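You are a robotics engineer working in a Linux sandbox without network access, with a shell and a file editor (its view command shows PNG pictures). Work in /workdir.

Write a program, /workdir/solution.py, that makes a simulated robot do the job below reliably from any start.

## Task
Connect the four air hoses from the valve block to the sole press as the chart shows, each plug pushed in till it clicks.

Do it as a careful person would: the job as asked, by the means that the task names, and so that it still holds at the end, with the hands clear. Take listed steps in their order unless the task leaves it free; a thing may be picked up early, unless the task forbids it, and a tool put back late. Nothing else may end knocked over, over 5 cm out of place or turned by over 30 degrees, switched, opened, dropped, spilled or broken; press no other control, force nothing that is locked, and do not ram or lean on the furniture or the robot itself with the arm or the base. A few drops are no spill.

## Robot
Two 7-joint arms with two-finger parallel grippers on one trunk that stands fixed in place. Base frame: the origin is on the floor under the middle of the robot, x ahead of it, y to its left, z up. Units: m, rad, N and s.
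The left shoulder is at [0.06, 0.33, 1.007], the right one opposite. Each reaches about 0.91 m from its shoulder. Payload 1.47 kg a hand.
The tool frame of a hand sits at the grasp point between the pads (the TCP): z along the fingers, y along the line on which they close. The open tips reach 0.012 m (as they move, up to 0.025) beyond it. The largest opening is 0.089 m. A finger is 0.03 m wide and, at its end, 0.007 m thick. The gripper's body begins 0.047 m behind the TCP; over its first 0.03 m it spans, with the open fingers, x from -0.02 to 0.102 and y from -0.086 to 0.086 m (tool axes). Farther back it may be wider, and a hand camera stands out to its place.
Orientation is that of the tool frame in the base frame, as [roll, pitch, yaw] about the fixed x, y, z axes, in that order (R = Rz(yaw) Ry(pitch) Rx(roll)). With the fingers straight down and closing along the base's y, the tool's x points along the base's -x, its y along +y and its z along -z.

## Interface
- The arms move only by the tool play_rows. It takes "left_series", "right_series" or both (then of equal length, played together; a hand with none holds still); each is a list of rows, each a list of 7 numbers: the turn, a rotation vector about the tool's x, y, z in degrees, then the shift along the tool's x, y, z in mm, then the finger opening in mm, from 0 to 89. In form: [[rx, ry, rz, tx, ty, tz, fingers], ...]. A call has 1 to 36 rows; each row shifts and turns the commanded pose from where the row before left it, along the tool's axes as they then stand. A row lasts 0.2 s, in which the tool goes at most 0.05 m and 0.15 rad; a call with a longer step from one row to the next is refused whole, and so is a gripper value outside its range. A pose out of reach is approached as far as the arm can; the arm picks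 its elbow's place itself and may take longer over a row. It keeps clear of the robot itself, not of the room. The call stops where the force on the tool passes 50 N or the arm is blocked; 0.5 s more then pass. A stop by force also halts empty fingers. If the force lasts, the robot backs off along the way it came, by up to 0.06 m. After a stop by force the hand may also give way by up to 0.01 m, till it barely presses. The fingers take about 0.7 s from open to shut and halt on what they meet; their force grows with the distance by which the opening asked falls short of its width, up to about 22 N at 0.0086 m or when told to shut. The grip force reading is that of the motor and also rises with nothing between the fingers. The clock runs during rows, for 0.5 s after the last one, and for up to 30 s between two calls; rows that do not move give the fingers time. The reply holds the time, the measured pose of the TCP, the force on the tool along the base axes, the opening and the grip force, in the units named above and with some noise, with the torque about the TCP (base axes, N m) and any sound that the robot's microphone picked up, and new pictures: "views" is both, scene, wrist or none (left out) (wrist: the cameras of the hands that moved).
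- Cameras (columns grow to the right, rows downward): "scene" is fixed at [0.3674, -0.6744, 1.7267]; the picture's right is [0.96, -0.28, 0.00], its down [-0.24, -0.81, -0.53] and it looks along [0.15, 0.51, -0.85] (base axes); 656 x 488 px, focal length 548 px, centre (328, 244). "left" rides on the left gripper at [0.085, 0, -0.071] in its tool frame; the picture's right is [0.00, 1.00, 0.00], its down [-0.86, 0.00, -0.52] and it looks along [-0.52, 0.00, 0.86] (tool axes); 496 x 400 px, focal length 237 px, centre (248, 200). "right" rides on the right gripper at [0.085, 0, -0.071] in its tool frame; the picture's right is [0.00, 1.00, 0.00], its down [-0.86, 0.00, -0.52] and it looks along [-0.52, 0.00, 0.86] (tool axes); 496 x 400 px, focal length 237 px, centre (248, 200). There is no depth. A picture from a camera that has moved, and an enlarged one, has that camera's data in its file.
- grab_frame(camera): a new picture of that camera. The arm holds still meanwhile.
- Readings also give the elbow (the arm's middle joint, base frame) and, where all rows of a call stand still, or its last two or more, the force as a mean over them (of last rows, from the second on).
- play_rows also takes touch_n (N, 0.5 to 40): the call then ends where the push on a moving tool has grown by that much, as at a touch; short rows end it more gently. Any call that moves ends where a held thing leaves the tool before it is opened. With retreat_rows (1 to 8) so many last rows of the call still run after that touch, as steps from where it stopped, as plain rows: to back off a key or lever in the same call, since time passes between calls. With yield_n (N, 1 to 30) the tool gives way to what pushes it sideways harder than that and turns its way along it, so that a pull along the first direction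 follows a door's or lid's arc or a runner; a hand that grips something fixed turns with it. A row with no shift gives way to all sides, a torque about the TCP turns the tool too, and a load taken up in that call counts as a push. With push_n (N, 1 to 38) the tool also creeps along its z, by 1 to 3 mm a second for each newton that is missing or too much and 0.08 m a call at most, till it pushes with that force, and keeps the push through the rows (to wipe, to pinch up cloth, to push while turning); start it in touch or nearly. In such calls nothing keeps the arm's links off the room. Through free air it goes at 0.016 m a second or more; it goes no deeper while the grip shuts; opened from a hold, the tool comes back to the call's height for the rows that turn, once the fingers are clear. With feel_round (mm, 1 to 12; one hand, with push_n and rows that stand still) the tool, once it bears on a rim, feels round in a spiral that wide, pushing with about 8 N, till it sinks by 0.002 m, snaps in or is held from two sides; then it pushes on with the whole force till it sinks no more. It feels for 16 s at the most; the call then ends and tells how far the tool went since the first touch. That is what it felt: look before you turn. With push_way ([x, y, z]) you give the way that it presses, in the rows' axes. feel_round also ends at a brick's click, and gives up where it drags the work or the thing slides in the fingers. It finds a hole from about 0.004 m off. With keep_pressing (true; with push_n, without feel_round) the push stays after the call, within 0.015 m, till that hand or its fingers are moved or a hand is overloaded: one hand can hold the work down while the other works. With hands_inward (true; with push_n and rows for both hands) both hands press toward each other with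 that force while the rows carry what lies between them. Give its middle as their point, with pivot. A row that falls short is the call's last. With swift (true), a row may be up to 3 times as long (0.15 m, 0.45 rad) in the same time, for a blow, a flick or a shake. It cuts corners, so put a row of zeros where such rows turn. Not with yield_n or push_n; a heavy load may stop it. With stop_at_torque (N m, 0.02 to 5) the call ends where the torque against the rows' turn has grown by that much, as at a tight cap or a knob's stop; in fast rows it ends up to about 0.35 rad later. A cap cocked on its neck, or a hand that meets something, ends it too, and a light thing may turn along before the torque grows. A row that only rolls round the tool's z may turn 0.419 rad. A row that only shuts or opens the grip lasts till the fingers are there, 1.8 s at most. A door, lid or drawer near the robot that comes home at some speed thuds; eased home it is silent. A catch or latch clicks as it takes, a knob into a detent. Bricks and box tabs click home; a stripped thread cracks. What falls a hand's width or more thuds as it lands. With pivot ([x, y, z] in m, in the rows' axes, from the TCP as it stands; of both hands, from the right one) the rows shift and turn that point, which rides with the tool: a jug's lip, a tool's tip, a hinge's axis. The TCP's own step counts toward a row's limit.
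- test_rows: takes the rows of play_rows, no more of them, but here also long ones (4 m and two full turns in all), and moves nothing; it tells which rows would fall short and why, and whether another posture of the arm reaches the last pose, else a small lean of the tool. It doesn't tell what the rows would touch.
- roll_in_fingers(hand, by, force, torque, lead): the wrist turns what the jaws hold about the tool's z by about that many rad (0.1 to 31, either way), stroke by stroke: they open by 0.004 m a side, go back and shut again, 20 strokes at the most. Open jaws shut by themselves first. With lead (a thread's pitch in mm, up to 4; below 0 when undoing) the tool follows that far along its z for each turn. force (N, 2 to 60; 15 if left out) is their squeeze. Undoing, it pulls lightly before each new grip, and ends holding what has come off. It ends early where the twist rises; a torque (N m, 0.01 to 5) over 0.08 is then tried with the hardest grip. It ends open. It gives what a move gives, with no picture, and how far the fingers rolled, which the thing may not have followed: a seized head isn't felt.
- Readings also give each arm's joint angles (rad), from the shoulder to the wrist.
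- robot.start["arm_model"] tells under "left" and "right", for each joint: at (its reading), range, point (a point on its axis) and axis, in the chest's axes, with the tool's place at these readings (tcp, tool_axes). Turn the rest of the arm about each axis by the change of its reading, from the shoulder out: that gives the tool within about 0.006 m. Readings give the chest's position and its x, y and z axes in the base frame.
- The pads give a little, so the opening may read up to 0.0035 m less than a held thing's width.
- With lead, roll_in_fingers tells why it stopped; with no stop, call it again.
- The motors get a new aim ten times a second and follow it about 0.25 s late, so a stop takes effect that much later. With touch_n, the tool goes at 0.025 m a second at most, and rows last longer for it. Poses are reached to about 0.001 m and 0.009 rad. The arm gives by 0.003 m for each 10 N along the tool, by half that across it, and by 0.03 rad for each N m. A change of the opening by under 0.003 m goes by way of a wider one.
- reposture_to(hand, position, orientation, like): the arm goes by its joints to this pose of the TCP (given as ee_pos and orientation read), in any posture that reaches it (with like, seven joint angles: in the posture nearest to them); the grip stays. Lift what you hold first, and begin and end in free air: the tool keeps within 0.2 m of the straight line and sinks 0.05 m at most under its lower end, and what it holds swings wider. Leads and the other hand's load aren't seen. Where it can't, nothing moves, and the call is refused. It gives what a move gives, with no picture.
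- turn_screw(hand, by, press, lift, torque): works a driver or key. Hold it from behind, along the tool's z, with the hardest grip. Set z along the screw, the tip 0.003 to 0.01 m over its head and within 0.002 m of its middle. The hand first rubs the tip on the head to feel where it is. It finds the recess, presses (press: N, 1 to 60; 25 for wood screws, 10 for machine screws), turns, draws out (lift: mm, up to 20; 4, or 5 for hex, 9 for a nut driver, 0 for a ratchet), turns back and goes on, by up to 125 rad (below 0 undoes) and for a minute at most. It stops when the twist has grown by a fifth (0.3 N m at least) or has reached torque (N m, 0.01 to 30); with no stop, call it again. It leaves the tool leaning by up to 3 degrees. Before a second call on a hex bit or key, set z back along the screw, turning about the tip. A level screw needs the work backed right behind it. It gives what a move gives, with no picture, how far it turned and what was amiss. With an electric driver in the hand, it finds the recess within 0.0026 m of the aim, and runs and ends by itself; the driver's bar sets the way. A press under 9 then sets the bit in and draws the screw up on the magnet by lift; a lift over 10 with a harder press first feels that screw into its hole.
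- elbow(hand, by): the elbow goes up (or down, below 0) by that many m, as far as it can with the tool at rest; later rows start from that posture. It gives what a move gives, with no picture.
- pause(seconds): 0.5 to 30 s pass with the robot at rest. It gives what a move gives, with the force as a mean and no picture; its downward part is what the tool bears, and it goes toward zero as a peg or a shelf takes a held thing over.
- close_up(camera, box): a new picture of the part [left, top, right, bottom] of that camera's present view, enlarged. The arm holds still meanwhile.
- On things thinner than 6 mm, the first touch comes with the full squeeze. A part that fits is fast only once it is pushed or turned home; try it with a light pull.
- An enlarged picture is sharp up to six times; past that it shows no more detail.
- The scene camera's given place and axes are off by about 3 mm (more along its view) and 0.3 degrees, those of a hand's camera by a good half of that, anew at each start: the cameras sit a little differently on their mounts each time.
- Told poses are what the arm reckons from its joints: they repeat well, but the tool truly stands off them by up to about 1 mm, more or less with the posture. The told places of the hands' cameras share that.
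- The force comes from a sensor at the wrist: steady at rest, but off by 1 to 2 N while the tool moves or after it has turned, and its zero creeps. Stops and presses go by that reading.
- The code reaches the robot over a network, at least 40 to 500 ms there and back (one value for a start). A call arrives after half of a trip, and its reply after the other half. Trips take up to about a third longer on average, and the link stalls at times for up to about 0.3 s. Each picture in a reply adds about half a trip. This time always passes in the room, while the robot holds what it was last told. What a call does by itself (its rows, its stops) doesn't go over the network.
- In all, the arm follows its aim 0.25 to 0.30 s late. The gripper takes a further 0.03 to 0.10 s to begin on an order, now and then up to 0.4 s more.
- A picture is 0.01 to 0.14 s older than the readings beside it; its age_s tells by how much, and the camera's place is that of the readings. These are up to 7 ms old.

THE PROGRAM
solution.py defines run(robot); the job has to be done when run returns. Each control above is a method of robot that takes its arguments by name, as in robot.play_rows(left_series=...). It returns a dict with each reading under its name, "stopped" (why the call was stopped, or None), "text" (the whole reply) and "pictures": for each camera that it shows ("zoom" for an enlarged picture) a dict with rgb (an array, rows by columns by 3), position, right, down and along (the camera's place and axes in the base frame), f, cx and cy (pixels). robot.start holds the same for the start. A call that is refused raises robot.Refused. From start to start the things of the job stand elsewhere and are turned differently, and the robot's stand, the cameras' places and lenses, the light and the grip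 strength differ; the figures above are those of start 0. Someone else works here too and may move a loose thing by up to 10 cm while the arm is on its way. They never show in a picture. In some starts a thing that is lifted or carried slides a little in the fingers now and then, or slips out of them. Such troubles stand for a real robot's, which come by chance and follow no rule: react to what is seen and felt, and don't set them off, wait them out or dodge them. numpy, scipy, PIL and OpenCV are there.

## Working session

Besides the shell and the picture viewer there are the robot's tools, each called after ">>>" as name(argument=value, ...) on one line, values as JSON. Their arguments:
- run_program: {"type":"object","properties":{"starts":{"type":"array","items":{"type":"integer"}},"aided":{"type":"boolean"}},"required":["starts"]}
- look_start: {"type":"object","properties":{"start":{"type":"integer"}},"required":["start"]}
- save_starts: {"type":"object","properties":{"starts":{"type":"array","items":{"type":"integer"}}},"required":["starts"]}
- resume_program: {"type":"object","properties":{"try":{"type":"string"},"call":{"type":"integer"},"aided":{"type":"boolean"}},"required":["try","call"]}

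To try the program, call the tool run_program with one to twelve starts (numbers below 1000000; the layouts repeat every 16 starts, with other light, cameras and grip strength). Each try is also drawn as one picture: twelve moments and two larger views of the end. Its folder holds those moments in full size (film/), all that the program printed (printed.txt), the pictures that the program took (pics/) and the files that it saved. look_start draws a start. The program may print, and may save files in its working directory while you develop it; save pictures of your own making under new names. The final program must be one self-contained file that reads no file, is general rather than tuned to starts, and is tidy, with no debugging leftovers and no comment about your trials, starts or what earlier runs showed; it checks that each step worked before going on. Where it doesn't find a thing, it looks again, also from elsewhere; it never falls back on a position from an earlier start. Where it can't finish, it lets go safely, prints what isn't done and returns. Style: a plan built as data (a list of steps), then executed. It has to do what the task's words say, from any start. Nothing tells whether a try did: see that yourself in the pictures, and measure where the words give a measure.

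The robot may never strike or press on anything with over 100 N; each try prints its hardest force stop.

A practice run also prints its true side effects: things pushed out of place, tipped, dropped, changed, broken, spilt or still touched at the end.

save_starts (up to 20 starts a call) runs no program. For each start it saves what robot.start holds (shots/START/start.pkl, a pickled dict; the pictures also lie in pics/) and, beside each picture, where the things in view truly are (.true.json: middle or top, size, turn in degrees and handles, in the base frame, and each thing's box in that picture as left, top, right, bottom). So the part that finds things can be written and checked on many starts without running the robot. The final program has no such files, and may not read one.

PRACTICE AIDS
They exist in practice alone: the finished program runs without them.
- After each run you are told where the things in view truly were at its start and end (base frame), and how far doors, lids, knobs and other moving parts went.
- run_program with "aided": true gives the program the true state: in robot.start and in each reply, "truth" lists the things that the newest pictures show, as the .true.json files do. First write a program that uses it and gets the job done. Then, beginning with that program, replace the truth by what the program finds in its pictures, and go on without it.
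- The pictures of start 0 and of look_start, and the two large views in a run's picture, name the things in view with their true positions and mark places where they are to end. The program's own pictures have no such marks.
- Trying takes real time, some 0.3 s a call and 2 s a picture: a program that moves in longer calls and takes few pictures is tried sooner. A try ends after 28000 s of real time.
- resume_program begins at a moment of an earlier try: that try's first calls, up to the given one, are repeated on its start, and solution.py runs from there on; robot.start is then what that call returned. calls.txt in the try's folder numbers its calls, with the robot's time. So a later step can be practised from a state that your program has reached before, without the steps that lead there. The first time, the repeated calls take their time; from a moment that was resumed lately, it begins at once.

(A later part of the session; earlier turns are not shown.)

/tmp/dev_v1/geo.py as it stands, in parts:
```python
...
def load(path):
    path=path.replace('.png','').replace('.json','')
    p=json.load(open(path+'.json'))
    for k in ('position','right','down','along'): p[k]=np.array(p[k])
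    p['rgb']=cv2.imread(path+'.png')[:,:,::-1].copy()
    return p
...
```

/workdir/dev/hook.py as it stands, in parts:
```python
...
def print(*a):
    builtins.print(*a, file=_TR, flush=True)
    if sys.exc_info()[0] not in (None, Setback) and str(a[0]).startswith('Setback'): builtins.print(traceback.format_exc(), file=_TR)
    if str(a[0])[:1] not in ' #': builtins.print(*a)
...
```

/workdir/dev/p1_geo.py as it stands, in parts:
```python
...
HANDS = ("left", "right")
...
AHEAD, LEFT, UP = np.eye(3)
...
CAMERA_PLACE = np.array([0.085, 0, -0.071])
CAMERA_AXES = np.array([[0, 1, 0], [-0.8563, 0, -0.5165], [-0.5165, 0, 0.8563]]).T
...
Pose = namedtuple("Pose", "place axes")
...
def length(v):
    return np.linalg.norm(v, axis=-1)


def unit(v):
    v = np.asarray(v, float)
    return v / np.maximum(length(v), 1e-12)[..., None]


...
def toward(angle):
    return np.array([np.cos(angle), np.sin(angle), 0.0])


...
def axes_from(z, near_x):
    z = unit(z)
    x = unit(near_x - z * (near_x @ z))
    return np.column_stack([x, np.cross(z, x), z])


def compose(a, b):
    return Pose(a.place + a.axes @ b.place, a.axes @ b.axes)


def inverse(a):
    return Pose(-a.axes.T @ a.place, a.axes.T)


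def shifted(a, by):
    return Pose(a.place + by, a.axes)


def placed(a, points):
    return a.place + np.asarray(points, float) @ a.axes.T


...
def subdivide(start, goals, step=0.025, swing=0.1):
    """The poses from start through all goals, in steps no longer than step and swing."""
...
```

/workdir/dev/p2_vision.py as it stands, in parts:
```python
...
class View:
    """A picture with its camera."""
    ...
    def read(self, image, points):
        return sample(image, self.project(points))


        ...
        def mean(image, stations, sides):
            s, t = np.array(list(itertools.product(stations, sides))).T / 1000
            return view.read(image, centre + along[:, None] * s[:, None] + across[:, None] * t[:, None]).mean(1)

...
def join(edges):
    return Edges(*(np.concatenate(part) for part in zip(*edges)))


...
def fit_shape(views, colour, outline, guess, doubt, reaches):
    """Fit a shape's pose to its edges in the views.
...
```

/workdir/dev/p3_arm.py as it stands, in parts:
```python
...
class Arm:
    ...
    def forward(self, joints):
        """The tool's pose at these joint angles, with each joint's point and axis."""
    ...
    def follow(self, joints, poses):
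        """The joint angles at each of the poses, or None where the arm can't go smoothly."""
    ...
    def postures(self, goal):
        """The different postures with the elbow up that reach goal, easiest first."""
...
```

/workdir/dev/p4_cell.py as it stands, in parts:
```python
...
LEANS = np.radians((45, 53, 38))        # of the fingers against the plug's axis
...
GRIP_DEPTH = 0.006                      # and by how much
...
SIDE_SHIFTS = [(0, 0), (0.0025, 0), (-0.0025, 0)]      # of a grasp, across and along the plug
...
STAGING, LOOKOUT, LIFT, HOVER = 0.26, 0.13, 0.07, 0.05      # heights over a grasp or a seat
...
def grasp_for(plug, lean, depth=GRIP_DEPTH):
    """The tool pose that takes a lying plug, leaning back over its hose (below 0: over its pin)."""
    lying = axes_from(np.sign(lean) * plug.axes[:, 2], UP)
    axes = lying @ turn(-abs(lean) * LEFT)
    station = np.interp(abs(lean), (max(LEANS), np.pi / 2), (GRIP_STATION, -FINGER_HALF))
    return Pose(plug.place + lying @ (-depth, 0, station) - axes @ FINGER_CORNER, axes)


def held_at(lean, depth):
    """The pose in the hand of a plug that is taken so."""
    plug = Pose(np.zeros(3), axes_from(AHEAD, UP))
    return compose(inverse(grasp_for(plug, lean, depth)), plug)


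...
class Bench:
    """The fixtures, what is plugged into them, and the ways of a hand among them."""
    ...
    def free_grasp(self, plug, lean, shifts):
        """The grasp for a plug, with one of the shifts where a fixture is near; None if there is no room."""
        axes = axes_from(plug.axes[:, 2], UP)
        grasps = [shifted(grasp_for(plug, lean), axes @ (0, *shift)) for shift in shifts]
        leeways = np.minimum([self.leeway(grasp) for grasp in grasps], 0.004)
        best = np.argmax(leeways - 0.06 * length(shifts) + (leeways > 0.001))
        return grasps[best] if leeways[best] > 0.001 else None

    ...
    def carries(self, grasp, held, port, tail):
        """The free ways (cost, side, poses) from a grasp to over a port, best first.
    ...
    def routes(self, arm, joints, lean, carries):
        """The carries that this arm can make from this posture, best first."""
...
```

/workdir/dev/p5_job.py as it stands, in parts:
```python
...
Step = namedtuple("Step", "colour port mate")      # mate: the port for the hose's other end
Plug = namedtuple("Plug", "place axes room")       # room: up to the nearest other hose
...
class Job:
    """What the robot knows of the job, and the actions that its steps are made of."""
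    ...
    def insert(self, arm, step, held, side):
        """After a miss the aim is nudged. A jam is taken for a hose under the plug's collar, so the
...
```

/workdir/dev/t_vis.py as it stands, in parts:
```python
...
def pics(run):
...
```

View /tmp/m.png

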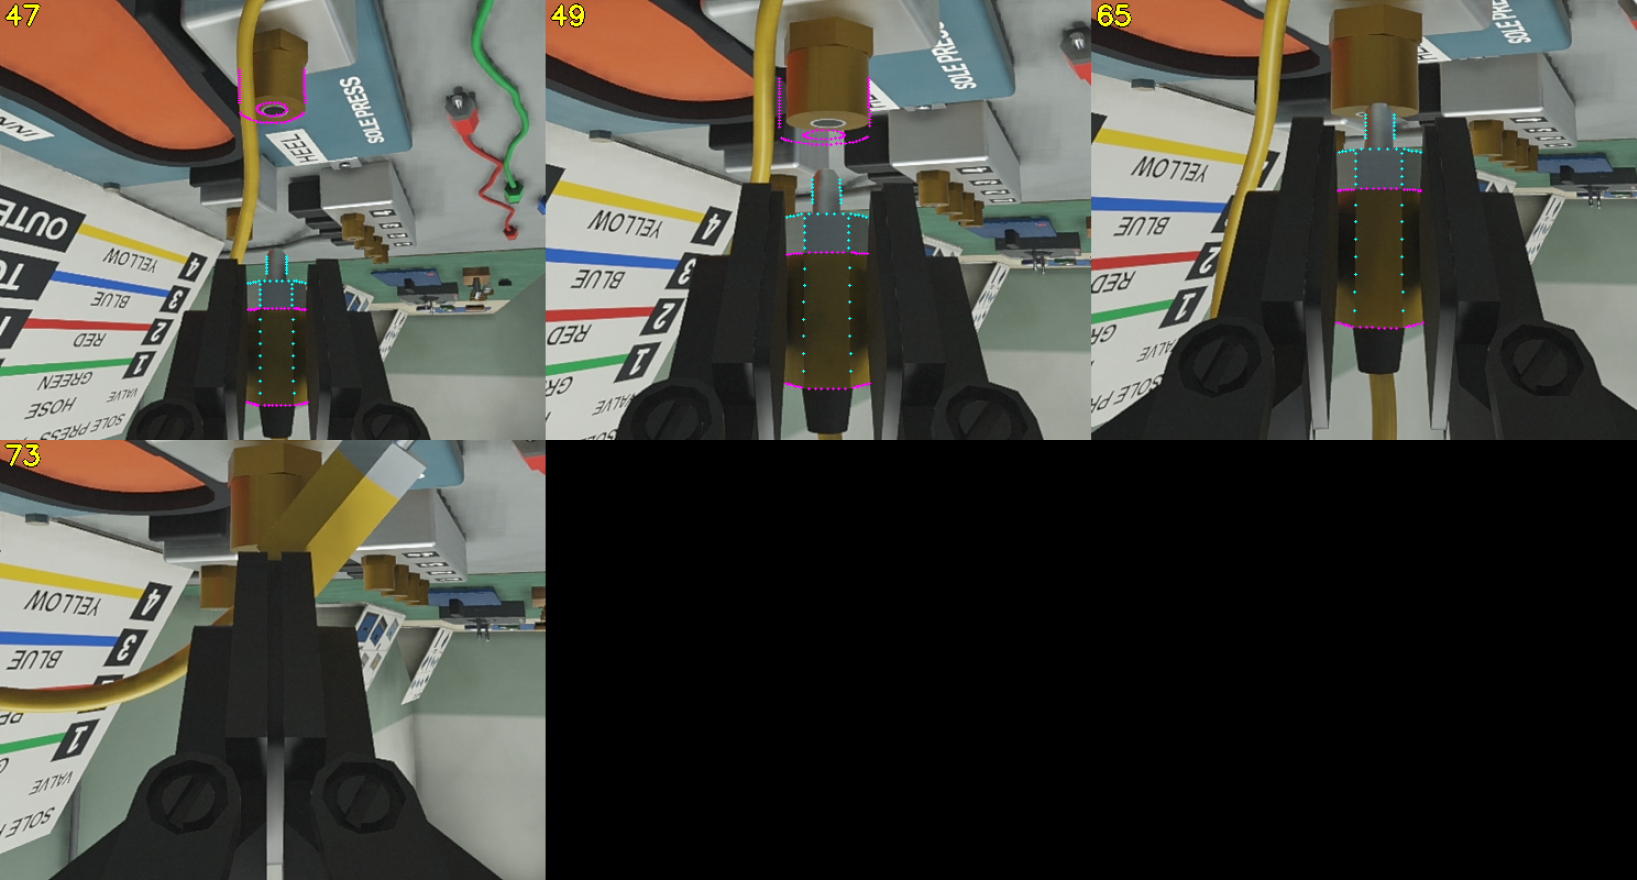

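```bash
cd /workdir && cat dev/t_two.py; echo ------; cat dev/t_case.py; echo -----; cat dev/show.py; cat dev/build.sh; cat dev/ed.py; ls runs | tr '\n' ' '
```

```text
import sys; sys.path.insert(0,'dev')
from t_vis import *
np.set_printoptions(precision=1,suppress=True,linewidth=200)
R=[];Z=[]
for run in sorted(sum((glob.glob('runs/%s*'%a) for a in sys.argv[1:] if a!='-v'),[])):
  P=pics(run);log=pickle.load(open(run+'/log.pkl','rb'))
  st=[e for e in log if e[0]=='state']
  if not st: continue
  CAL=dict(zip(HANDS,st[0][4]));calls={int(l.split()[0]):l for l in open(run+'/calls.txt') if l.split()[0].isdigit()}
  ok=[int(l.split()[0][1:]) for l in open(run+'/printed.txt') if 'push -> True' in l]
  PL={e[1]:e for e in log if e[0]=='plug'};SO={e[1]:e for e in log if e[0]=='socket'};MV={e[1]:e for e in log if e[0]=='move'}
  def view(k):
    p=load(P[k]);return p,View(p,*CAL['left' if 'left' in calls[k] else 'right' if 'right' in calls[k] else min(HANDS,key=lambda h:length(View(p,*CAL[h]).eye-PL[k][4]))])
  for k,e in PL.items():
    if not e[8].get('held') and e[3] is not None and abs(e[3][1][2,2])<.03 and e[3][0][2]<.752:
      q=fit_plug(view(k)[1],e[6],Pose(*e[2]));Z.append((length(e[4]-q.place),q.place[2]-.747))
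  for end in ok:
    ks=[k for k in sorted(SO) if k<end][-2:];vs=[];H=[]
    for k in ks:
        p,v=view(k);e=PL[k];vs.append(v);q=fit_plug(v,e[6],Pose(*e[2]),True) if e[3] is not None else None
        A=v.axes@CAMERA_AXES.T;A=axes_from(A[:,2],A[:,0]);T=Pose(p['position']-A@CAMERA_PLACE,A);H.append(compose(inverse(T),q or Pose(*e[2])))
    T=Pose(*MV[end][4]);pin=placed(compose(T,H[1]),.024*UP);pin0=placed(compose(T,H[0]),.024*UP);r=unit((pin-v.eye)*(1,1,0));s=np.cross(UP,r)
    k0=Pose(*SO[ks[0]][2]);D=(.003,)*3+(1e-4,)*3
    a,sa=fit_shape(vs[:1],'brass',socket_outline,k0,D,(.005,.003,.0015,.0008))
    b,sb=fit_shape(vs,'brass',socket_outline,a,D,(.002,.0012,.0007))
    c,sc=fit_shape(vs[1:],'brass',socket_outline,a,D,(.002,.0012,.0007))
    row=np.array([(x.place-pin)@r for x in(k0,a,b,c)]+[(pin0-pin)@r,(b.place-pin)@s,(b.place-pin)[2]-.0055])*1000;R.append(row)
    if '-v' in sys.argv: print(run[5:],ks,e[6][0],'lean %.0f'%np.degrees(np.arccos(H[1].axes[2,2])),row,'%.2f %.2f'%(sa,sb))
R=np.array(R);np.set_printoptions(precision=2);print('survey high both low held0 side z\nmean',R.mean(0),'\nstd',R.std(0),len(R));np.save('/tmp/R.npy',R)
for w in((0,.5,.5,0),(0,.5,0,.5),(0,.33,.34,.33),(.25,.25,.25,.25),(.33,.33,.34,0)): x=R[:,:4]@w;y=x-R[:,4]/2;print(w,x.mean().round(2),x.std().round(2),np.abs(x).max().round(2),'| held avg',y.mean().round(2),y.std().round(2),np.abs(y).max().round(2))
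Z=np.array(Z)
for lo,hi in((0,.18),(.18,.3),(.3,1)): z=Z[(Z[:,0]>lo)&(Z[:,0]<hi),1]*1000;print('lying z',lo,len(z),len(z) and (z.mean().round(2),z.std().round(2)))
------
import sys,pickle,time,types
exec(''.join(open(f'dev/{n}.py').read() for n in('p1_geo','p2_vision','p3_arm','p4_cell','p5_job')))
sys.path.insert(0,'dev'); from layouts import *
np.set_printoptions(precision=3,suppress=True,linewidth=170)
robot=types.SimpleNamespace(start=pickle.load(open('shots/0/start.pkl','rb')))
job=Job(robot);arms=job.arms
ALL={'1':'green','2':'red','3':'blue','4':'yellow','HEEL':'red','TOE':'blue','OUTER':'yellow'}
CASES=[(2,(.4828,-.0434,.755),(-.524,-.801,-.29),ALL,'INNER','1'),(4,(.5251,-.1044,.7473),(.239,-.971,0),ALL,'INNER','1'),(9,(.5266,-.1177,.7556),(-.721,-.63,-.288),{'4':'yellow'},'OUTER','4'),
(6,(.5763,-.0958,.7529),(-.778,-.556,-.293),{'4':'yellow'},'OUTER','4'),(6,(.5713,-.0896,.7538),(-.853,-.437,-.285),{'4':'yellow'},'OUTER','4'),(7,(.5175,-.0965,.7476),(-.809,-.588,0),{'4':'yellow'},'OUTER','4')]
def cases():
  for s,p,z,pl,port,mate in CASES:
    v=np.r_[VAL[s],.74];b=job.bench=Bench(Pose(v,np.eye(3)),Pose(v+(.056,-.354,0),np.eye(3)));b.plugged=pl
    yield s,b,Pose(np.array(p),axes_from(z,UP)),port,b.ports[mate]
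if __name__=='__main__':
  for s,b,plug,port,tail in cases():
    print(s,plug.place-b.ports['OUTER'])
    for lean in (38,45,53,70,88,-88,-70,-50,-35):
        g=grasp_for(plug,np.radians(lean));way=[shifted(g,r*UP) for r in(.004,.015,.04,.08)]
        balls=placed(way[0],HAND_BALLS[:,:3]);gg=np.minimum(b.gap(balls),balls[:,2]-b.level)-HAND_BALLS[:,3]
        print('  ',lean,'fing %.1f hand %.1f ball %d soft %.1f'%(1e3*b.finger_gap(way,GRIP_OPENING),1e3*gg.min(),gg.argmin(),1e3*b.hand_gaps(way)[1].min()),[[round(float(a.strain(q)),1) for q in a.postures(g)] for a in arms])
-----
"""show.py RUN [from [to]] [cols=4] : montage of the run's pictures with fits"""
import sys,glob,pickle,os
sys.path.insert(0,'/workdir/dev')
from t_vis import *
run=glob.glob('/workdir/runs/%s*'%sys.argv[1])[0]
opt=dict(a.split('=') for a in sys.argv[2:] if '=' in a);sel=[a for a in sys.argv[2:] if '=' not in a]
want=set()
for a in sel:
    lo,_,hi=a.partition('-');want|=set(range(int(lo),int(hi or lo)+1))
log=[p for p in glob.glob(run+'/**/log.pkl',recursive=True)];log=pickle.load(open(log[0],'rb')) if log else []
ims=[]
for n,f in pics(run).items():
    if want and n not in want or 'scene' in f: continue
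    v=V(f);im=(255*np.clip(cv2.imread(f)/255.,0,1)**float(opt.get('g',.75))).astype(np.uint8)
    for e in log:
        if e[0] in('plug','socket') and e[1]==n and e[3] is not None and opt.get('fit','1')=='1':
            v.eye,v.axes=e[4],e[5];p=Pose(*e[3]);E=(socket_outline if e[0]=='socket' else lambda x:plug_outline(x,bool(e[8].get('held'))))(placed(inverse(p),v.eye))
            for (u,w),t in zip(v.project(placed(p,E.points)),E.tinted): cv2.circle(im,(int(round(u)),int(round(w))),1,(255,0,255) if t else (255,255,0),-1)
    cv2.putText(im,str(n),(4,22),0,.8,(0,0,0),4);cv2.putText(im,str(n),(4,22),0,.8,(0,255,255),2)
    ims.append(cv2.resize(im,(496,400)))
c=int(opt.get('cols',4));ims+=[ims[0]*0]*(-len(ims)%c)
m=np.vstack([np.hstack(ims[i:i+c]) for i in range(0,len(ims),c)]);s=float(opt.get('s',.8))
cv2.imwrite('/tmp/m.png',cv2.resize(m,None,fx=s,fy=s,interpolation=cv2.INTER_AREA))
#!/bin/bash
cd /workdir
cat dev/p1_geo.py > solution.py; echo >> solution.py; cat dev/p2_vision.py >> solution.py; echo >> solution.py; cat dev/p3_arm.py dev/p4_cell.py dev/p5_job.py >> solution.py
for x in "$@"; do cat dev/$x.py >> solution.py; done
python -c "import ast;ast.parse(open('solution.py').read())"; wc -l solution.py
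def sub(f,a,b,n=1):
    f='/workdir/dev/'+f+'.py';s=open(f).read(); assert s.count(a)>=1,(f,a); open(f,'w').write(s.replace(a,b,n))
def swap(f,a,b,new):
    """replace from the start of a up to (not including) b"""
    f='/workdir/dev/'+f+'.py';s=open(f).read();i=s.index(a);j=s.index(b,i+1) if b else len(s);open(f,'w').write(s[:i]+new+s[j:])
002_start0 003_start0 004_start0 005_start0 006_start0 007_start0 008_start0 009_start0 010_start0 012_start0 013_start0 014_start0 015_start0 015_start1 015_start2 015_start3 015_start4 015_start5 016_start10 016_start2 016_start3 016_start4 016_start6 016_start7 016_start8 016_start9 017_start11 017_start12 017_start13 017_start14 017_start15 017_start22 017_start25 017_start26 
```

```bash
cd /workdir && cat dev/t_vis.py | head -30; cat > dev/t_sock.py <<'E'
"""collect all line-ups (two views) that were followed by a click; store views + truth (pin place at the end)"""
import sys; sys.path.insert(0,'dev')
from t_vis import *
np.set_printoptions(precision=1,suppress=True,linewidth=200)
def lineups(pats):
  for run in sorted(sum((glob.glob('runs/%s*'%a) for a in pats),[])):
    if not os.path.exists(run+'/log.pkl'): continue
    P=pics(run);log=pickle.load(open(run+'/log.pkl','rb'))
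    st=[e for e in log if e[0]=='state']
    if not st: continue
    CAL=dict(zip(HANDS,st[0][4]))
    tr=run+('/trace.txt' if os.path.exists(run+'/trace.txt') else '/printed.txt');L=open(tr).read().split('\n')
    ok=[int(l.split()[0][1:]) for l in L if 'push -> True' in l];ends=[int(l.split()[0][1:]) for l in L if 'line_up ->' in l]
    PL={e[1]:e for e in log if e[0]=='plug'};SO={e[1]:e for e in log if e[0]=='socket'};MV={e[1]:e for e in log if e[0]=='move'}
    def view(k):
        p=load(P[k]);h=min(HANDS,key=lambda h:length(View(p,*CAL[h]).eye-SO[k][4]));return p,View(p,*CAL[h])
    for end in ends:
        ks=[k for k in sorted(SO) if k<=end][-2:];s=[e for e in st if e[1]<=end][-1]
        (p0,v0),(p,v)=map(view,ks);truth=None
        nxt=min([e for e in ends if e>end]+[1e9]);good=[k for k in ok if end<k<nxt]
        e=PL[ks[1]]
        if good and e[3] is not None and not any('push -> False' in l and end<int(l.split()[0][1:])<good[0] for l in L):
            A=v.axes@CAMERA_AXES.T;A=axes_from(A[:,2],A[:,0]);T=Pose(p['position']-A@CAMERA_PLACE,A);H=compose(inverse(T),Pose(*e[3]))
            truth=placed(compose(Pose(*MV[good[0]][4]),H),.024*UP)+.0055*UP
        yield run[5:],ks,s[5],[v0,v],Pose(*SO[ks[0]][2]),truth
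if __name__=='__main__':
    import os
    R=[]
    for run,ks,step,vs,k0,truth in lineups(sys.argv[1:]):
        D=(.003,)*3+(1e-4,)*3
        a,sa=fit_shape(vs[:1],'brass',socket_outline,k0,D,(.005,.003,.0015,.0008))
        b,sb=fit_shape(vs,'brass',socket_outline,a if sa>.35 else k0,D,(.002,.0012,.0007))
        r=unit((k0.place-vs[1].eye)*(1,1,0));F=np.array([r,np.cross(UP,r),UP])*1000
        t=truth if truth is not None else np.nan*UP
        print(run,ks,step[:2],'survey-true',F@(k0.place-t),'a',F@(a.place-t),'b',F@(b.place-t),'| a-s',F@(a.place-k0.place),'b-s',F@(b.place-k0.place),'%.2f %.2f'%(sa,sb))
        R.append(np.r_[F@(k0.place-t),F@(a.place-t),F@(b.place-t),F@(b.place-k0.place)])
    R=np.array(R);np.set_printoptions(precision=2);print(np.nanmean(R,0),np.nanstd(R,0),np.nanmax(np.abs(R),0),sep='\n')
E
sed -i 's/^from t_vis import \*/from t_vis import *\nimport os/' dev/t_sock.py; OMP_NUM_THREADS=1 python dev/t_sock.py 016 017 > /tmp/sock.txt; tail -3 /tmp/sock.txt; awk '{ if ($(NF-1)<0.6 || $NF<0.5) print }' /tmp/sock.txt | cut -c1-200; grep nan /tmp/sock.txt | cut -c1-200; wc -l /tmp/sock.txt
```

```text
import sys,glob,pickle,json,time
exec(open('dev/p1_geo.py').read()+open('dev/p2_vision.py').read())
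sys.path.insert(0,'dev'); from geo import load
def V(f,off=(0,0,0)):
    p=load(f);return View(p,grey_gains(p['rgb']),off)
def draw(v,pose,outline,scale=2,gamma=.6):
    im=cv2.resize((255*np.clip(v.rgb[:,:,::-1]/255.,0,1)**gamma).astype(np.uint8),None,fx=scale,fy=scale,interpolation=cv2.INTER_CUBIC)
    e=outline(placed(inverse(pose),v.eye))
    for (u,w),t in zip((v.project(placed(pose,e.points))+.5)*scale-.5,e.tinted): cv2.circle(im,(int(round(u)),int(round(w))),1,(255,0,255) if t else (0,255,255),-1)
    return im
def pics(run):
    import os
    run=run if os.path.isdir(run) else glob.glob('/workdir/runs/%s*'%run)[0]
    fs=[f for f in sorted(glob.glob(run+'/pics/*.png'),key=lambda f:int(os.path.basename(f).split('_')[0])) if not os.path.basename(f).startswith('000')]
    ns=[int(l.split()[0]) for l in open(run+'/calls.txt') if 'grab_frame' in l or 'close_up' in l]
    if '/015_' in run:
        for r in [int(l.split()[0][1:]) for l in open(run+'/printed.txt') if 'REFUSED' in l]: ns=[n+(n>=r) for n in ns]
    if len(fs)!=len(ns): print('mismatch',len(fs),len(ns))
    return dict(zip(ns,fs))
if __name__=='__main__':
  for s in list(range(32))+[48,64]:
    out=[]
    for c in('scene','left','right'):
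        v=V(f'shots/{s}/pics/000_{c}');r=[spot_fixture(v,F,.74) for F in(VALVE_BLOCK,SOLE_PRESS)];ch=read_chart(v)
        out.append(' '.join('-' if x is None else '%.3f,%.3f'%tuple(x.place[:2]) for x in r)+' '+('-' if ch is None else ''.join(a+b[0]+c[0] for a,b,c in ch)))
    print(s,' | '.join(out))
  P='runs/008_start0/pics/'
  L=[V(P+n) for n in('000_left','002_left','015_left')];R=[V(P+n) for n in('000_right','005_right','007_right')]
  ol,orr=mount_offset(L),mount_offset(R);print(ol,orr,mount_offset(L[2:]),mount_offset(R[2:]))
  print(read_chart(V(P+'018_left')),read_chart(V(P+'019_zoom')))
[ 0.18  0.14 -0.32 -0.16  0.03  0.22  0.05  0.01  0.13 -0.24 -0.09  0.42]
[2.46 0.84 1.08 2.57 0.33 0.96 2.5  0.31 0.8  1.47 0.83 1.07]
[24.98  2.33  5.77 25.38  1.14  4.7  26.06  1.15  4.34 11.62  2.13  6.39]
016_start2 [635, 637] ('yellow', '4') survey-true [nan nan nan] a [nan nan nan] b [nan nan nan] | a-s [-2.3  0.6  1.8] b-s [-0.9  0.5  0.7] 0.44 0.57
016_start2 [719, 721] ('yellow', '4') survey-true [nan nan nan] a [nan nan nan] b [nan nan nan] | a-s [-1.2  0.6 -0.4] b-s [-0.2  1.  -0.9] 0.40 0.59
016_start2 [800, 802] ('yellow', '4') survey-true [nan nan nan] a [nan nan nan] b [nan nan nan] | a-s [-5.7  0.4  3.2] b-s [-1.3  0.6  0.2] 0.33 0.64
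016_start2 [816, 818] ('yellow', '4') survey-true [nan nan nan] a [nan nan nan] b [nan nan nan] | a-s [-2.1  0.6  0.6] b-s [-1.1  0.6 -0.6] 0.49 0.78
016_start2 [831, 833] ('yellow', '4') survey-true [nan nan nan] a [nan nan nan] b [nan nan nan] | a-s [-1.6  0.7 -1. ] b-s [-0.9  0.7 -1.4] 0.48 0.71
016_start2 [846, 848] ('yellow', '4') survey-true [nan nan nan] a [nan nan nan] b [nan nan nan] | a-s [-2.4  0.3  0.1] b-s [-0.6  0.6 -0.9] 0.45 0.80
016_start2 [860, 862] ('yellow', '4') survey-true [nan nan nan] a [nan nan nan] b [nan nan nan] | a-s [-2.5  0.6 -0.8] b-s [-1.2  0.6 -1.5] 0.40 0.77
016_start2 [897, 899] ('yellow', '4') survey-true [nan nan nan] a [nan nan nan] b [nan nan nan] | a-s [-0.4  0.8 -0.7] b-s [-1.2  0.6 -0.1] 0.26 0.47
016_start2 [910, 912] ('yellow', '4') survey-true [nan nan nan] a [nan nan nan] b [nan nan nan] | a-s [-1.   0.9 -1.6] b-s [-1.6  0.6 -0.1] 0.34 0.45
016_start4 [140, 142] ('yellow', 'OUTER') survey-true [-0.7  0.3 -2.2] a [ 0.1 -0.3  1.8] b [ 0.3 -0.3  0.9] | a-s [ 0.8 -0.6  4. ] b-s [ 1.  -0.5  3.1] 0.44 0.51
016_start7 [112, 114] ('yellow', 'OUTER') survey-true [ 0.9 -0.2 -0.4] a [ 0.9 -0.4 -0.7] b [-0.8 -0.4 -0.7] | a-s [-0.  -0.1 -0.3] b-s [-1.6 -0.1 -0.3] 0.39 0.67
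016_start8 [227, 229] ('red', 'HEEL') survey-true [ 1.2  0.8 -0.9] a [-0.1  0.2  0.4] b [-0.4  0.2  0.5] | a-s [-1.3 -0.6  1.2] b-s [-1.6 -0.6  1.3] 0.90 0.03
016_start9 [473, 475] ('yellow', 'OUTER') survey-true [-1.8 -2.  -1.5] a [1.1 0.1 0.9] b [ 2.   0.1 -0.1] | a-s [2.9 2.  2.4] b-s [3.9 2.  1.4] 0.39 0.54
017_start11 [266, 268] ('red', 'HEEL') survey-true [-0.6  0.5 -1.6] a [-1.   0.8 -2.3] b [ 0.2 -0.3 -1.5] | a-s [-0.4  0.3 -0.7] b-s [ 0.9 -0.8  0.1] 0.07 0.53
017_start13 [47, 49] ('yellow', 'OUTER') survey-true [nan nan nan] a [nan nan nan] b [nan nan nan] | a-s [-9.9 -1.4  5.6] b-s [-11.6  -1.4   6.4] 0.69 0.26
017_start13 [292, 294] ('red', 'HEEL') survey-true [-25.   -0.1  -5.8] a [-25.4  -1.1  -4.7] b [-26.1  -1.1  -4.3] | a-s [-0.4 -1.   1.1] b-s [-1.1 -1.1  1.4] 0.31 0.55
017_start14 [288, 290] ('blue', '3') survey-true [ 0.1 -0.2  1.1] a [1.1 0.1 0.6] b [0.7 0.2 0.7] | a-s [ 1.   0.3 -0.5] b-s [ 0.6  0.4 -0.4] 0.86 0.46
017_start26 [555, 557] ('red', 'HEEL') survey-true [nan nan nan] a [nan nan nan] b [nan nan nan] | a-s [ 2.3 -1.3 -0. ] b-s [ 2.7 -1.2 -0.2] 0.46 0.43
[ 0.18  0.14 -0.32 -0.16  0.03  0.22  0.05  0.01  0.13 -0.24 -0.09  0.42]
016_start2 [125, 127] ('yellow', 'OUTER') survey-true [nan nan nan] a [nan nan nan] b [nan nan nan] | a-s [-0.8 -0.1  0.9] b-s [ 0.3 -0.1  0.5] 0.63 0.80
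016_start2 [635, 637] ('yellow', '4') survey-true [nan nan nan] a [nan nan nan] b [nan nan nan] | a-s [-2.3  0.6  1.8] b-s [-0.9  0.5  0.7] 0.44 0.57
016_start2 [719, 721] ('yellow', '4') survey-true [nan nan nan] a [nan nan nan] b [nan nan nan] | a-s [-1.2  0.6 -0.4] b-s [-0.2  1.  -0.9] 0.40 0.59
016_start2 [800, 802] ('yellow', '4') survey-true [nan nan nan] a [nan nan nan] b [nan nan nan] | a-s [-5.7  0.4  3.2] b-s [-1.3  0.6  0.2] 0.33 0.64
016_start2 [816, 818] ('yellow', '4') survey-true [nan nan nan] a [nan nan nan] b [nan nan nan] | a-s [-2.1  0.6  0.6] b-s [-1.1  0.6 -0.6] 0.49 0.78
016_start2 [831, 833] ('yellow', '4') survey-true [nan nan nan] a [nan nan nan] b [nan nan nan] | a-s [-1.6  0.7 -1. ] b-s [-0.9  0.7 -1.4] 0.48 0.71
016_start2 [846, 848] ('yellow', '4') survey-true [nan nan nan] a [nan nan nan] b [nan nan nan] | a-s [-2.4  0.3  0.1] b-s [-0.6  0.6 -0.9] 0.45 0.80
016_start2 [860, 862] ('yellow', '4') survey-true [nan nan nan] a [nan nan nan] b [nan nan nan] | a-s [-2.5  0.6 -0.8] b-s [-1.2  0.6 -1.5] 0.40 0.77
016_start2 [897, 899] ('yellow', '4') survey-true [nan nan nan] a [nan nan nan] b [nan nan nan] | a-s [-0.4  0.8 -0.7] b-s [-1.2  0.6 -0.1] 0.26 0.47
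016_start2 [910, 912] ('yellow', '4') survey-true [nan nan nan] a [nan nan nan] b [nan nan nan] | a-s [-1.   0.9 -1.6] b-s [-1.6  0.6 -0.1] 0.34 0.45
016_start3 [587, 589] ('yellow', '4') survey-true [nan nan nan] a [nan nan nan] b [nan nan nan] | a-s [-1.3  0.5  0.2] b-s [ 0.7  0.4 -0.7] 0.90 0.72
016_start3 [658, 660] ('yellow', '4') survey-true [nan nan nan] a [nan nan nan] b [nan nan nan] | a-s [-1.2  0.6  0.1] b-s [-0.6  0.5 -0.2] 0.88 0.82
016_start4 [322, 324] ('red', 'HEEL') survey-true [nan nan nan] a [nan nan nan] b [nan nan nan] | a-s [ 1.3 -1.2  2.4] b-s [ 1.3 -1.2  2.4] 0.88 0.52
017_start13 [47, 49] ('yellow', 'OUTER') survey-true [nan nan nan] a [nan nan nan] b [nan nan nan] | a-s [-9.9 -1.4  5.6] b-s [-11.6  -1.4   6.4] 0.69 0.26
017_start26 [555, 557] ('red', 'HEEL') survey-true [nan nan nan] a [nan nan nan] b [nan nan nan] | a-s [ 2.3 -1.3 -0. ] b-s [ 2.7 -1.2 -0.2] 0.46 0.43
139 /tmp/sock.txt
```

```bash
cd /workdir && cat > dev/state.py <<'E'
import sys,pickle,time,types,glob
exec(''.join(open(f'/workdir/dev/{n}.py').read() for n in('p1_geo','p2_vision','p3_arm','p4_cell','p5_job')))
np.set_printoptions(precision=3,suppress=True,linewidth=170)
def state(run,call):
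    log=pickle.load(open(f'/workdir/runs/{run}/log.pkl','rb'));s=[e for e in log if e[0]=='state' and e[1]<=call][-1]
    n=int(run.split('start')[1]);n=n if glob.glob(f'/workdir/shots/{n}') else n%16
    job=Job(types.SimpleNamespace(start=pickle.load(open(f'/workdir/shots/{n}/start.pkl','rb'))))
    job.bench=Bench(*(Pose(*p) for p in s[2]));job.bench.plugged=dict(s[3]);return job,job.bench,Step(*s[5])
def P(p,z): return Plug(np.array(p),axes_from(z,UP),1)
E
cat > /tmp/a.py <<'E'
import sys;sys.path.insert(0,'dev')
from state import *
job,b,step=state('017_start26',630)
for plug in (P([0.5334,-0.1237,0.7475],[-0.993,-0.112,0]),P([0.48,-0.1237,0.7475],[-0.993,-0.112,0]),P([0.53,-0.1237,0.7475],[-0.1,-1,0])):
  print(plug.place,plug.axes[:,2])
  for lean in LEANS:
    g=b.free_grasp(plug,lean,SIDE_SHIFTS);print('lean',round(np.degrees(lean)),g is not None)
    if g:
        c=b.carries(g,held_at(lean,GRIP_DEPTH),step.port,b.ports[step.mate]);print([(round(x[0],1),round(np.degrees(x[1]))) for x in c])
        for arm in job.arms:
            for q in arm.postures(shifted(g,STAGING*UP)):
                ap=arm.follow(q,subdivide(arm.forward(q)[0],[g],.04));print('  ',arm.name,q,ap and ap[-1],[(round(r.cost,1),round(np.degrees(r.side))) for r in b.routes(arm,q,lean,c)])
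print(b.ports)
E
OMP_NUM_THREADS=1 python /tmp/a.py
```

```text
[ 0.533 -0.124  0.748] [-0.994 -0.112  0.   ]
lean 45 True
[(np.float64(3.2), 210), (np.float64(3.2), 200), (np.float64(3.3), 230), (np.float64(3.3), 220), (np.float64(3.6), 260), (np.float64(3.6), 190), (np.float64(3.7), 270), (np.float64(4.1), 180), (np.float64(4.4), 250), (np.float64(4.8), 170), (np.float64(5.8), 160), (np.float64(7.0), 150), (np.float64(9.0), 140), (np.float64(11.9), 130), (np.float64(15.1), 90)]
lean 53 True
[(np.float64(3.0), 200), (np.float64(3.0), 210), (np.float64(3.4), 220), (np.float64(3.4), 190), (np.float64(3.5), 230), (np.float64(3.6), 270), (np.float64(3.7), 180), (np.float64(4.0), 260), (np.float64(4.4), 170), (np.float64(5.6), 160), (np.float64(6.8), 150), (np.float64(8.9), 140), (np.float64(11.8), 130), (np.float64(15.4), 90)]
lean 38 True
[(np.float64(2.9), 250), (np.float64(3.0), 210), (np.float64(3.0), 200), (np.float64(3.1), 240), (np.float64(3.1), 220), (np.float64(3.1), 230), (np.float64(3.2), 190), (np.float64(3.2), 260), (np.float64(3.4), 270), (np.float64(3.5), 180), (np.float64(4.4), 170), (np.float64(5.4), 160), (np.float64(6.8), 150), (np.float64(8.9), 140), (np.float64(11.6), 130), (np.float64(14.6), 90), (np.float64(17.2), 100)]
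[ 0.48  -0.124  0.748] [-0.994 -0.112  0.   ]
lean 45 True
[(np.float64(2.3), 210), (np.float64(2.3), 200), (np.float64(2.5), 220), (np.float64(2.6), 190), (np.float64(2.8), 230), (np.float64(3.1), 270), (np.float64(3.1), 180), (np.float64(3.2), 260), (np.float64(3.5), 250), (np.float64(3.8), 170), (np.float64(4.8), 160), (np.float64(6.0), 150), (np.float64(8.0), 140), (np.float64(10.9), 130), (np.float64(14.4), 90)]
   right [ 0.323  0.754  0.045  0.839  0.201  2.306 -2.81 ] [ 0.344  0.918  0.024  1.306  0.16   1.684 -2.934] [(np.float64(5.0), 190), (np.float64(5.7), 180), (np.float64(6.0), 200), (np.float64(6.2), 170), (np.float64(6.9), 160)]
lean 53 True
[(np.float64(2.7), 200), (np.float64(2.8), 210), (np.float64(3.0), 220), (np.float64(3.1), 190), (np.float64(3.4), 180), (np.float64(3.5), 230), (np.float64(3.6), 270), (np.float64(4.0), 260), (np.float64(4.1), 170), (np.float64(5.3), 160), (np.float64(6.4), 150), (np.float64(8.5), 140), (np.float64(11.5), 130), (np.float64(15.3), 90)]
   right [ 0.345  0.554  0.029  1.12   0.163  2.091 -2.844] [ 0.361  0.765  0.02   1.533  0.147  1.472 -2.936] [(np.float64(5.0), 200), (np.float64(6.4), 190), (np.float64(6.7), 170), (np.float64(6.9), 180), (np.float64(7.5), 160)]
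lean 38 True
[(np.float64(2.2), 250), (np.float64(2.3), 210), (np.float64(2.3), 200), (np.float64(2.3), 220), (np.float64(2.4), 190), (np.float64(2.7), 240), (np.float64(2.8), 180), (np.float64(2.8), 230), (np.float64(2.9), 260), (np.float64(3.0), 270), (np.float64(3.7), 170), (np.float64(4.6), 160), (np.float64(6.0), 150), (np.float64(8.2), 140), (np.float64(11.0), 130), (np.float64(13.9), 90), (np.float64(16.8), 100)]
[ 0.53  -0.124  0.748] [-0.1   -0.995  0.   ]
lean 45 True
[(np.float64(2.4), 210), (np.float64(2.5), 220), (np.float64(2.5), 200), (np.float64(2.8), 230), (np.float64(2.9), 270), (np.float64(2.9), 190), (np.float64(3.0), 260), (np.float64(3.3), 250), (np.float64(3.4), 180), (np.float64(4.1), 170), (np.float64(5.0), 160), (np.float64(6.2), 150), (np.float64(8.3), 140), (np.float64(11.1), 130), (np.float64(13.5), 130), (np.float64(13.9), 90), (np.float64(14.7), 90)]
   left [ 0.422  0.336  0.185  1.651  0.813  0.918 -1.516] [ 0.388  0.762  0.286  1.729  1.097  0.559 -2.037] []
   left [-0.436  0.877  1.41   1.689 -0.315  0.75  -0.845] [-0.272  1.216  1.033  1.795 -0.501  0.33  -0.999] []
   right [ 0.751  0.579 -0.093  1.173 -0.527  1.934  2.277] [ 0.711  0.845 -0.07   1.467 -0.498  1.437  2.544] [(np.float64(3.3), 210), (np.float64(3.5), 270), (np.float64(3.6), 230), (np.float64(3.7), 260), (np.float64(3.7), 220), (np.float64(4.0), 250), (np.float64(5.9), 200)]
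lean 53 True
[(np.float64(2.9), 200), (np.float64(2.9), 210), (np.float64(3.0), 220), (np.float64(3.3), 270), (np.float64(3.4), 190), (np.float64(3.5), 230), (np.float64(3.7), 180), (np.float64(3.8), 260), (np.float64(4.4), 170), (np.float64(5.6), 160), (np.float64(6.7), 150), (np.float64(8.7), 140), (np.float64(11.8), 130), (np.float64(13.9), 130), (np.float64(14.7), 90), (np.float64(15.6), 90)]
   left [ 0.493  0.365  0.143  1.561  0.621  0.967 -1.347] [ 0.456  0.749  0.249  1.713  0.86   0.517 -1.782] [(np.float64(5.1), 200), (np.float64(6.1), 180), (np.float64(6.7), 170)]
   right [ 0.7    0.473 -0.076  1.284 -0.448  1.819  2.279] [ 0.667  0.736 -0.067  1.611 -0.451  1.276  2.518] [(np.float64(3.6), 200), (np.float64(4.0), 270), (np.float64(4.5), 260), (np.float64(4.9), 230), (np.float64(5.2), 220), (np.float64(5.7), 210)]
lean 38 True
[(np.float64(1.9), 250), (np.float64(2.3), 210), (np.float64(2.4), 220), (np.float64(2.4), 200), (np.float64(2.6), 240), (np.float64(2.6), 190), (np.float64(2.6), 260), (np.float64(2.7), 270), (np.float64(2.7), 230), (np.float64(3.0), 180), (np.float64(3.9), 170), (np.float64(4.9), 160), (np.float64(6.2), 150), (np.float64(8.3), 140), (np.float64(11.1), 130), (np.float64(13.4), 90), (np.float64(13.5), 130), (np.float64(14.3), 90), (np.float64(16.9), 100), (np.float64(17.0), 100)]
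   left [ 0.36   0.327  0.221  1.708  0.983  0.911 -1.672] [ 0.339  0.783  0.296  1.735  1.271  0.635 -2.229] []
   left [-0.5    1.305  1.675  1.724 -0.833  0.822 -0.595] [-0.457  1.619  1.282  1.755 -1.069  0.497 -0.768] []
   right [ 0.791  0.676 -0.11   1.077 -0.596  2.03   2.261] [ 0.745  0.953 -0.074  1.328 -0.535  1.579  2.552] [(np.float64(2.6), 250), (np.float64(3.0), 210), (np.float64(3.0), 220), (np.float64(3.2), 240), (np.float64(3.3), 260), (np.float64(3.4), 230), (np.float64(3.4), 270), (np.float64(7.1), 200)]
{'1': array([0.654, 0.191, 0.798]), '2': array([0.654, 0.141, 0.798]), '3': array([0.654, 0.091, 0.798]), '4': array([0.654, 0.041, 0.798]), 'INNER': array([ 0.799, -0.239,  0.812]), 'OUTER': array([ 0.619, -0.239,  0.812]), 'HEEL': array([ 0.709, -0.066,  0.812]), 'TOE': array([ 0.713, -0.382,  0.812])}
```

```bash
cd /workdir && awk '/^#275/,/^#309/' runs/017_start13/trace.txt | cut -c1-200 | tail -32; grep -v nan /tmp/sock.txt | grep -v "292, 294" | python -c "
import sys,re,numpy as np
R=[]
for l in sys.stdin:
    if 'survey' not in l: continue
    v=[np.array(x.split(),float) for x in re.findall(r'\[([-\d\. ]+)\]',l[l.index('survey'):])];R.append(np.concatenate(v))
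R=np.array(R);np.set_printoptions(precision=2,suppress=True,linewidth=200);print(R.mean(0),R.std(0),np.abs(R).max(0),sep='\n')"; python dev/show.py 017_start13 284-300 cols=3 s=1.1
```

```text
  #276 t=480 find_plugs red -> [P([0.5111 0.1325 0.7483] z=[-0.438 -0.899  0.   ] room 1.000)]
  #276 t=480 best_routes -> [R(left c3.1 l45 s210)]
     supports [0.99]
  #279 t=485 measure_plug red -> P([0.5109 0.1351 0.7484] z=[-0.394 -0.919  0.02 ] room 1.000)
     supports [0.98]
  #281 t=487 measure_plug red -> P([0.511  0.1354 0.7484] z=[-0.392 -0.92   0.005] room 1.000)
   #285 play_rows stopped in row 16 (left hand): the force on the tool changed by as much as was asked; the commanded pose now lies on the row's line, as far along as the tool got  []
   #287 grip left 0 [0.5128 0.1387 0.7697] w 0.016 28.1 q [-0.    0.59  0.13  1.95  0.8   1.05 -2.44]
     supports [0.98]
  #288 t=498 measure_held -> P([-0.0125 -0.0003  0.0177] z=[ 0.716 -0.008  0.698])
     supports [0.97]
  #292 t=505 measure_held -> P([-0.0143  0.0001  0.0181] z=[ 0.724 -0.006  0.689])
     socket [0.6594 0.1323 0.8135] 0.31
     supports [0.58, 0.49, 0.52, 0.51, 0.37, 0.34, 0.61, 0.35, 0.32, 0.11, 0.08, 0.08, 0.13, 0.08, 0.07, 0.11, 0.08, 0.09, 0.37, 0.4, 0.32, 0.15, 0.23, 0.21, 0.31, 0.3, 0.31]
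  #294 t=506 measure_held -> P([-0.0143  0.      0.0181] z=[ 0.724 -0.     0.689])
     socket [0.6588 0.132  0.8138] 0.55
  #294 t=506 line_up -> [[0.6597 0.1325 0.8138], P([-0.0143  0.      0.0181] z=[ 0.724 -0.     0.689])]
      aim-pose [ 0.2  0.  -0.2] pos [0.6397 0.121  0.8466] F [ 0.56 -0.75 -0.2 ] w 0.016 27.6
      aim-pose [ 0.1  0.1 -1.2] pos [0.6398 0.1209 0.8426] F [ 0.62 -0.65  1.19] w 0.016 27.4
      aim-pose [ 0.4  0.2 -1.9] pos [0.6395 0.1209 0.8418] F [ 0.35 -0.29  2.64] w 0.016 28.0
      aim-pose [-0.2  0.6 -3. ] pos [0.6394 0.1208 0.8407] F [ 1.1  -0.1   4.28] w 0.016 27.5
      aim-pose [-0.3  1.2 -4.1] pos [0.6392 0.1207 0.8396] F [ 0.67 -0.25  6.08] w 0.016 27.8
      aim-pose [-0.9  1.3 -5.8] pos [0.6393 0.1209 0.8391] F [-0.25 -0.09  8.19] w 0.016 28.0
      aim-pose [-1.6  1.7 -7.6] pos [0.6391 0.121  0.8387] F [ 1.52 -1.19  9.59] w 0.016 28.0
   #303 play_rows None HEARD snap []
      aim-pose [-2.   1.5 -6.5] pos [0.6393 0.1212 0.8354] F [ 1.62 -1.14 10.05] w 0.016 27.9
      aim-pose [0.  0.6 0.5] pos [0.6395 0.1213 0.8356] F [ 2.91 -1.95 -0.28] w 0.016 27.3
      aim-pose [0.6 0.3 0.5] pos [0.6396 0.1213 0.8356] F [ 1.67 -1.08 -1.09] w 0.016 27.9
  #305 t=522 push -> True
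  #305 t=522 push_home -> home
   #306 grip left 0.024 [0.6396 0.1209 0.8361] w 0.0235 0.1 q [ 0.61  0.5  -0.13  1.92 -1.25  0.65 -1.09]
#309 t=538 STEP ('green', 'INNER', '1')
[ 0.39  0.14 -0.27  0.05  0.05  0.26  0.26  0.01  0.16 -0.34 -0.09  0.53 -0.13 -0.12  0.43]
[0.89 0.85 0.96 1.15 0.31 0.86 0.77 0.29 0.69 1.51 0.82 1.08 1.1  0.83 0.91]
[3.3 2.3 3.4 6.9 0.8 4.1 4.  0.8 2.4 7.7 2.  5.4 3.9 2.1 3.1]
```

View /tmp/m.png

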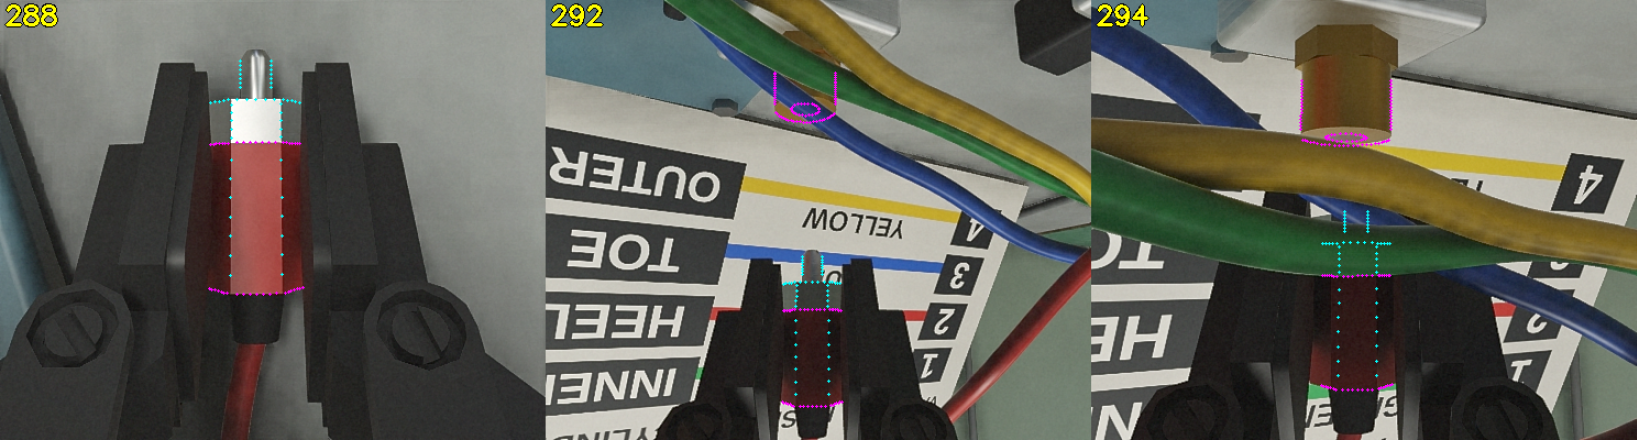

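```bash
cd /workdir && cat > /tmp/a.py <<'E'
import sys;sys.path.insert(0,'dev')
from t_sock import *
import collections
R=collections.defaultdict(list)
for run,ks,step,vs,k0,truth in lineups(['016','017']):
    if ks==[47,49] and '13' in run: truth=k0.place
    if truth is None or length(truth-k0.place)>.01: continue
    r=unit((k0.place-vs[1].eye)*(1,1,0));F=np.array([r,np.cross(UP,r),UP])*1000
    for d in(.003,.001,.0005,.0003):
      for nm,reach in(('5',(.005,.003,.0015,.0008)),('3',(.003,.002,.0012,.0007))):
        D=(d,)*3+(1e-4,)*3;cur=k0;pl=[k0.place]
        for n in(1,2):
            a,s=fit_shape(vs[:n],'brass',socket_outline,k0,D,reach)
            if s>.35 and length(a.place-k0.place)<.005: cur=a
            pl.append(cur.place)
        R[d,nm].append(np.r_[F@(cur.place-truth),np.median((pl-truth)@F[0])])
np.set_printoptions(precision=2)
for k,v in R.items(): v=np.array(v);print(k,len(v),v.mean(0),v.std(0),np.abs(v).max(0))
E
OMP_NUM_THREADS=1 python /tmp/a.py
```

```text
(0.003, '5') 121 [0.28 0.01 0.17 0.26] [0.82 0.29 0.65 0.64] [3.97 0.77 2.37 3.29]
(0.003, '3') 121 [0.29 0.01 0.15 0.23] [0.82 0.29 0.67 0.63] [3.95 0.77 2.37 3.29]
(0.001, '5') 121 [0.33 0.01 0.15 0.37] [0.72 0.29 0.63 0.64] [3.55 0.77 2.   3.29]
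(0.001, '3') 121 [0.33 0.01 0.15 0.35] [0.72 0.29 0.7  0.66] [3.61 0.77 2.94 3.29]
(0.0005, '5') 121 [0.38 0.01 0.13 0.45] [0.64 0.29 0.61 0.72] [3.5  0.77 1.57 3.34]
(0.0005, '3') 121 [0.38 0.01 0.11 0.43] [0.63 0.29 0.62 0.74] [3.53 0.77 1.46 3.34]
(0.0003, '5') 121 [0.42 0.01 0.1  0.45] [0.7  0.29 0.61 0.78] [3.45 0.75 1.45 3.4 ]
(0.0003, '3') 121 [0.41 0.01 0.07 0.45] [0.72 0.29 0.64 0.77] [3.47 0.75 1.51 3.4 ]
```

```bash
cd /workdir && cat > /tmp/a.py <<'E'
import sys;sys.path.insert(0,'dev')
from state import *
job,b,step=state('017_start26',630)
for x in(.47,.53,.57):
 for y in(-.4,-.12,0,.15):
  row=''
  for h in range(90,271,15):
    plug=P([x,y,.7475],toward(np.radians(h)));g=grasp_for(plug,np.radians(53));s=''
    for st in (0*UP,.13*UP,STAGING*UP,.22*UP-.06*AHEAD):
        s+=str(min(1,sum(len(a.postures(shifted(g,st))) for a in job.arms)))
    row+=' '+s
  print(x,y,row)
E
OMP_NUM_THREADS=1 python /tmp/a.py; cat dev/layouts.py | head -30
```

```text
0.47 -0.4  1111 1111 1111 1111 1111 1100 1111 1111 1111 1111 1111 1111 1111
0.47 -0.12  1111 1111 1111 1111 1111 1111 1111 1111 1111 1111 1111 1111 1111
0.47 0  1111 1111 1111 1111 1111 1111 1111 1111 1111 1111 1111 1111 1111
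0.47 0.15  1111 1111 1111 1111 1111 1111 1111 1111 1111 1111 1111 1111 1111
0.53 -0.4  1111 1111 1111 1111 1111 1110 1111 1111 1111 1111 1111 1111 1111
0.53 -0.12  1111 1111 1111 1111 1111 1111 1111 1101 1101 1111 1111 1111 1111
0.53 0  1111 1111 1111 1111 1111 1101 1101 1101 1111 1111 1111 1111 1111
0.53 0.15  1111 1111 1111 1111 1111 1111 1111 1111 1111 1111 1111 1111 1111
0.57 -0.4  1111 1111 1111 1111 1111 1101 1101 1111 1111 1111 1111 1111 1111
0.57 -0.12  1111 1111 1111 1111 1111 1101 1101 1001 1001 1101 1111 1111 1111
0.57 0  1111 1111 1111 1111 1101 1001 0000 1001 1101 1111 1111 1111 1111
0.57 0.15  1111 1111 1111 1101 1101 1101 1101 1101 1111 1111 1111 1111 1111
import json,numpy as np
VAL={0:(.654,.164),1:(.654,.114),2:(.554,.264),3:(.654,.314),4:(.604,.214),5:(.554,.314),6:(.654,.214),7:(.604,.214),8:(.654,.164),9:(.604,.214),10:(.654,.114),11:(.654,.264),12:(.604,.264),13:(.604,.314),14:(.604,.114),15:(.604,.164)}
def layout(s):
    T={}
    for c in('scene','left','right'):
        t=json.load(open(f'/workdir/shots/{s}/pics/000_{c}.true.json'));t=t if isinstance(t,list) else t['things']
        for x in t: T[(x['name'],tuple(x['centre']))]=x
    out={}
    for col in('green','red','blue','yellow'):
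        h=[x for x in T.values() if x['name']==col+' air hose'][0];E=np.array(h['corners'])
        ps=[]
        for x in T.values():
            if x['name']==col+' hose plug':
                c=np.array(x['centre']);e=E[:2][np.argmin(np.linalg.norm(E[:2]-c,axis=1))];a=c-e;a/=np.linalg.norm(a);ps.append((c-.0045*a,a))
        out[col]=(sorted(ps,key=lambda p:-p[0][1]),h)
    return out
if __name__=='__main__':
    print(layout(0)['green'][1])
    for s in range(16):
        L=layout(s);v=np.array(VAL[s]);p=v+(.056,-.354);row=[]
        for col,vy,pp in(('yellow',-.075,(-.09,0)),('blue',-.025,(0,-.143)),('red',.025,(0,.173)),('green',.075,(.09,0))):
            (A,_),(B,_)=L[col][0];A=A[:2];B=B[:2];d=np.linalg.norm(A-B);V=v+(0,vy);P=p+pp;n=np.linalg.norm
            row.append('%s AV%4d BP%4d AP%4d BV%4d'%(col[0],*[100*(x-d) for x in(n(B-V),n(A-P),n(B-P),n(A-V))]))
        print('%2d'%s,' | '.join(row))
```

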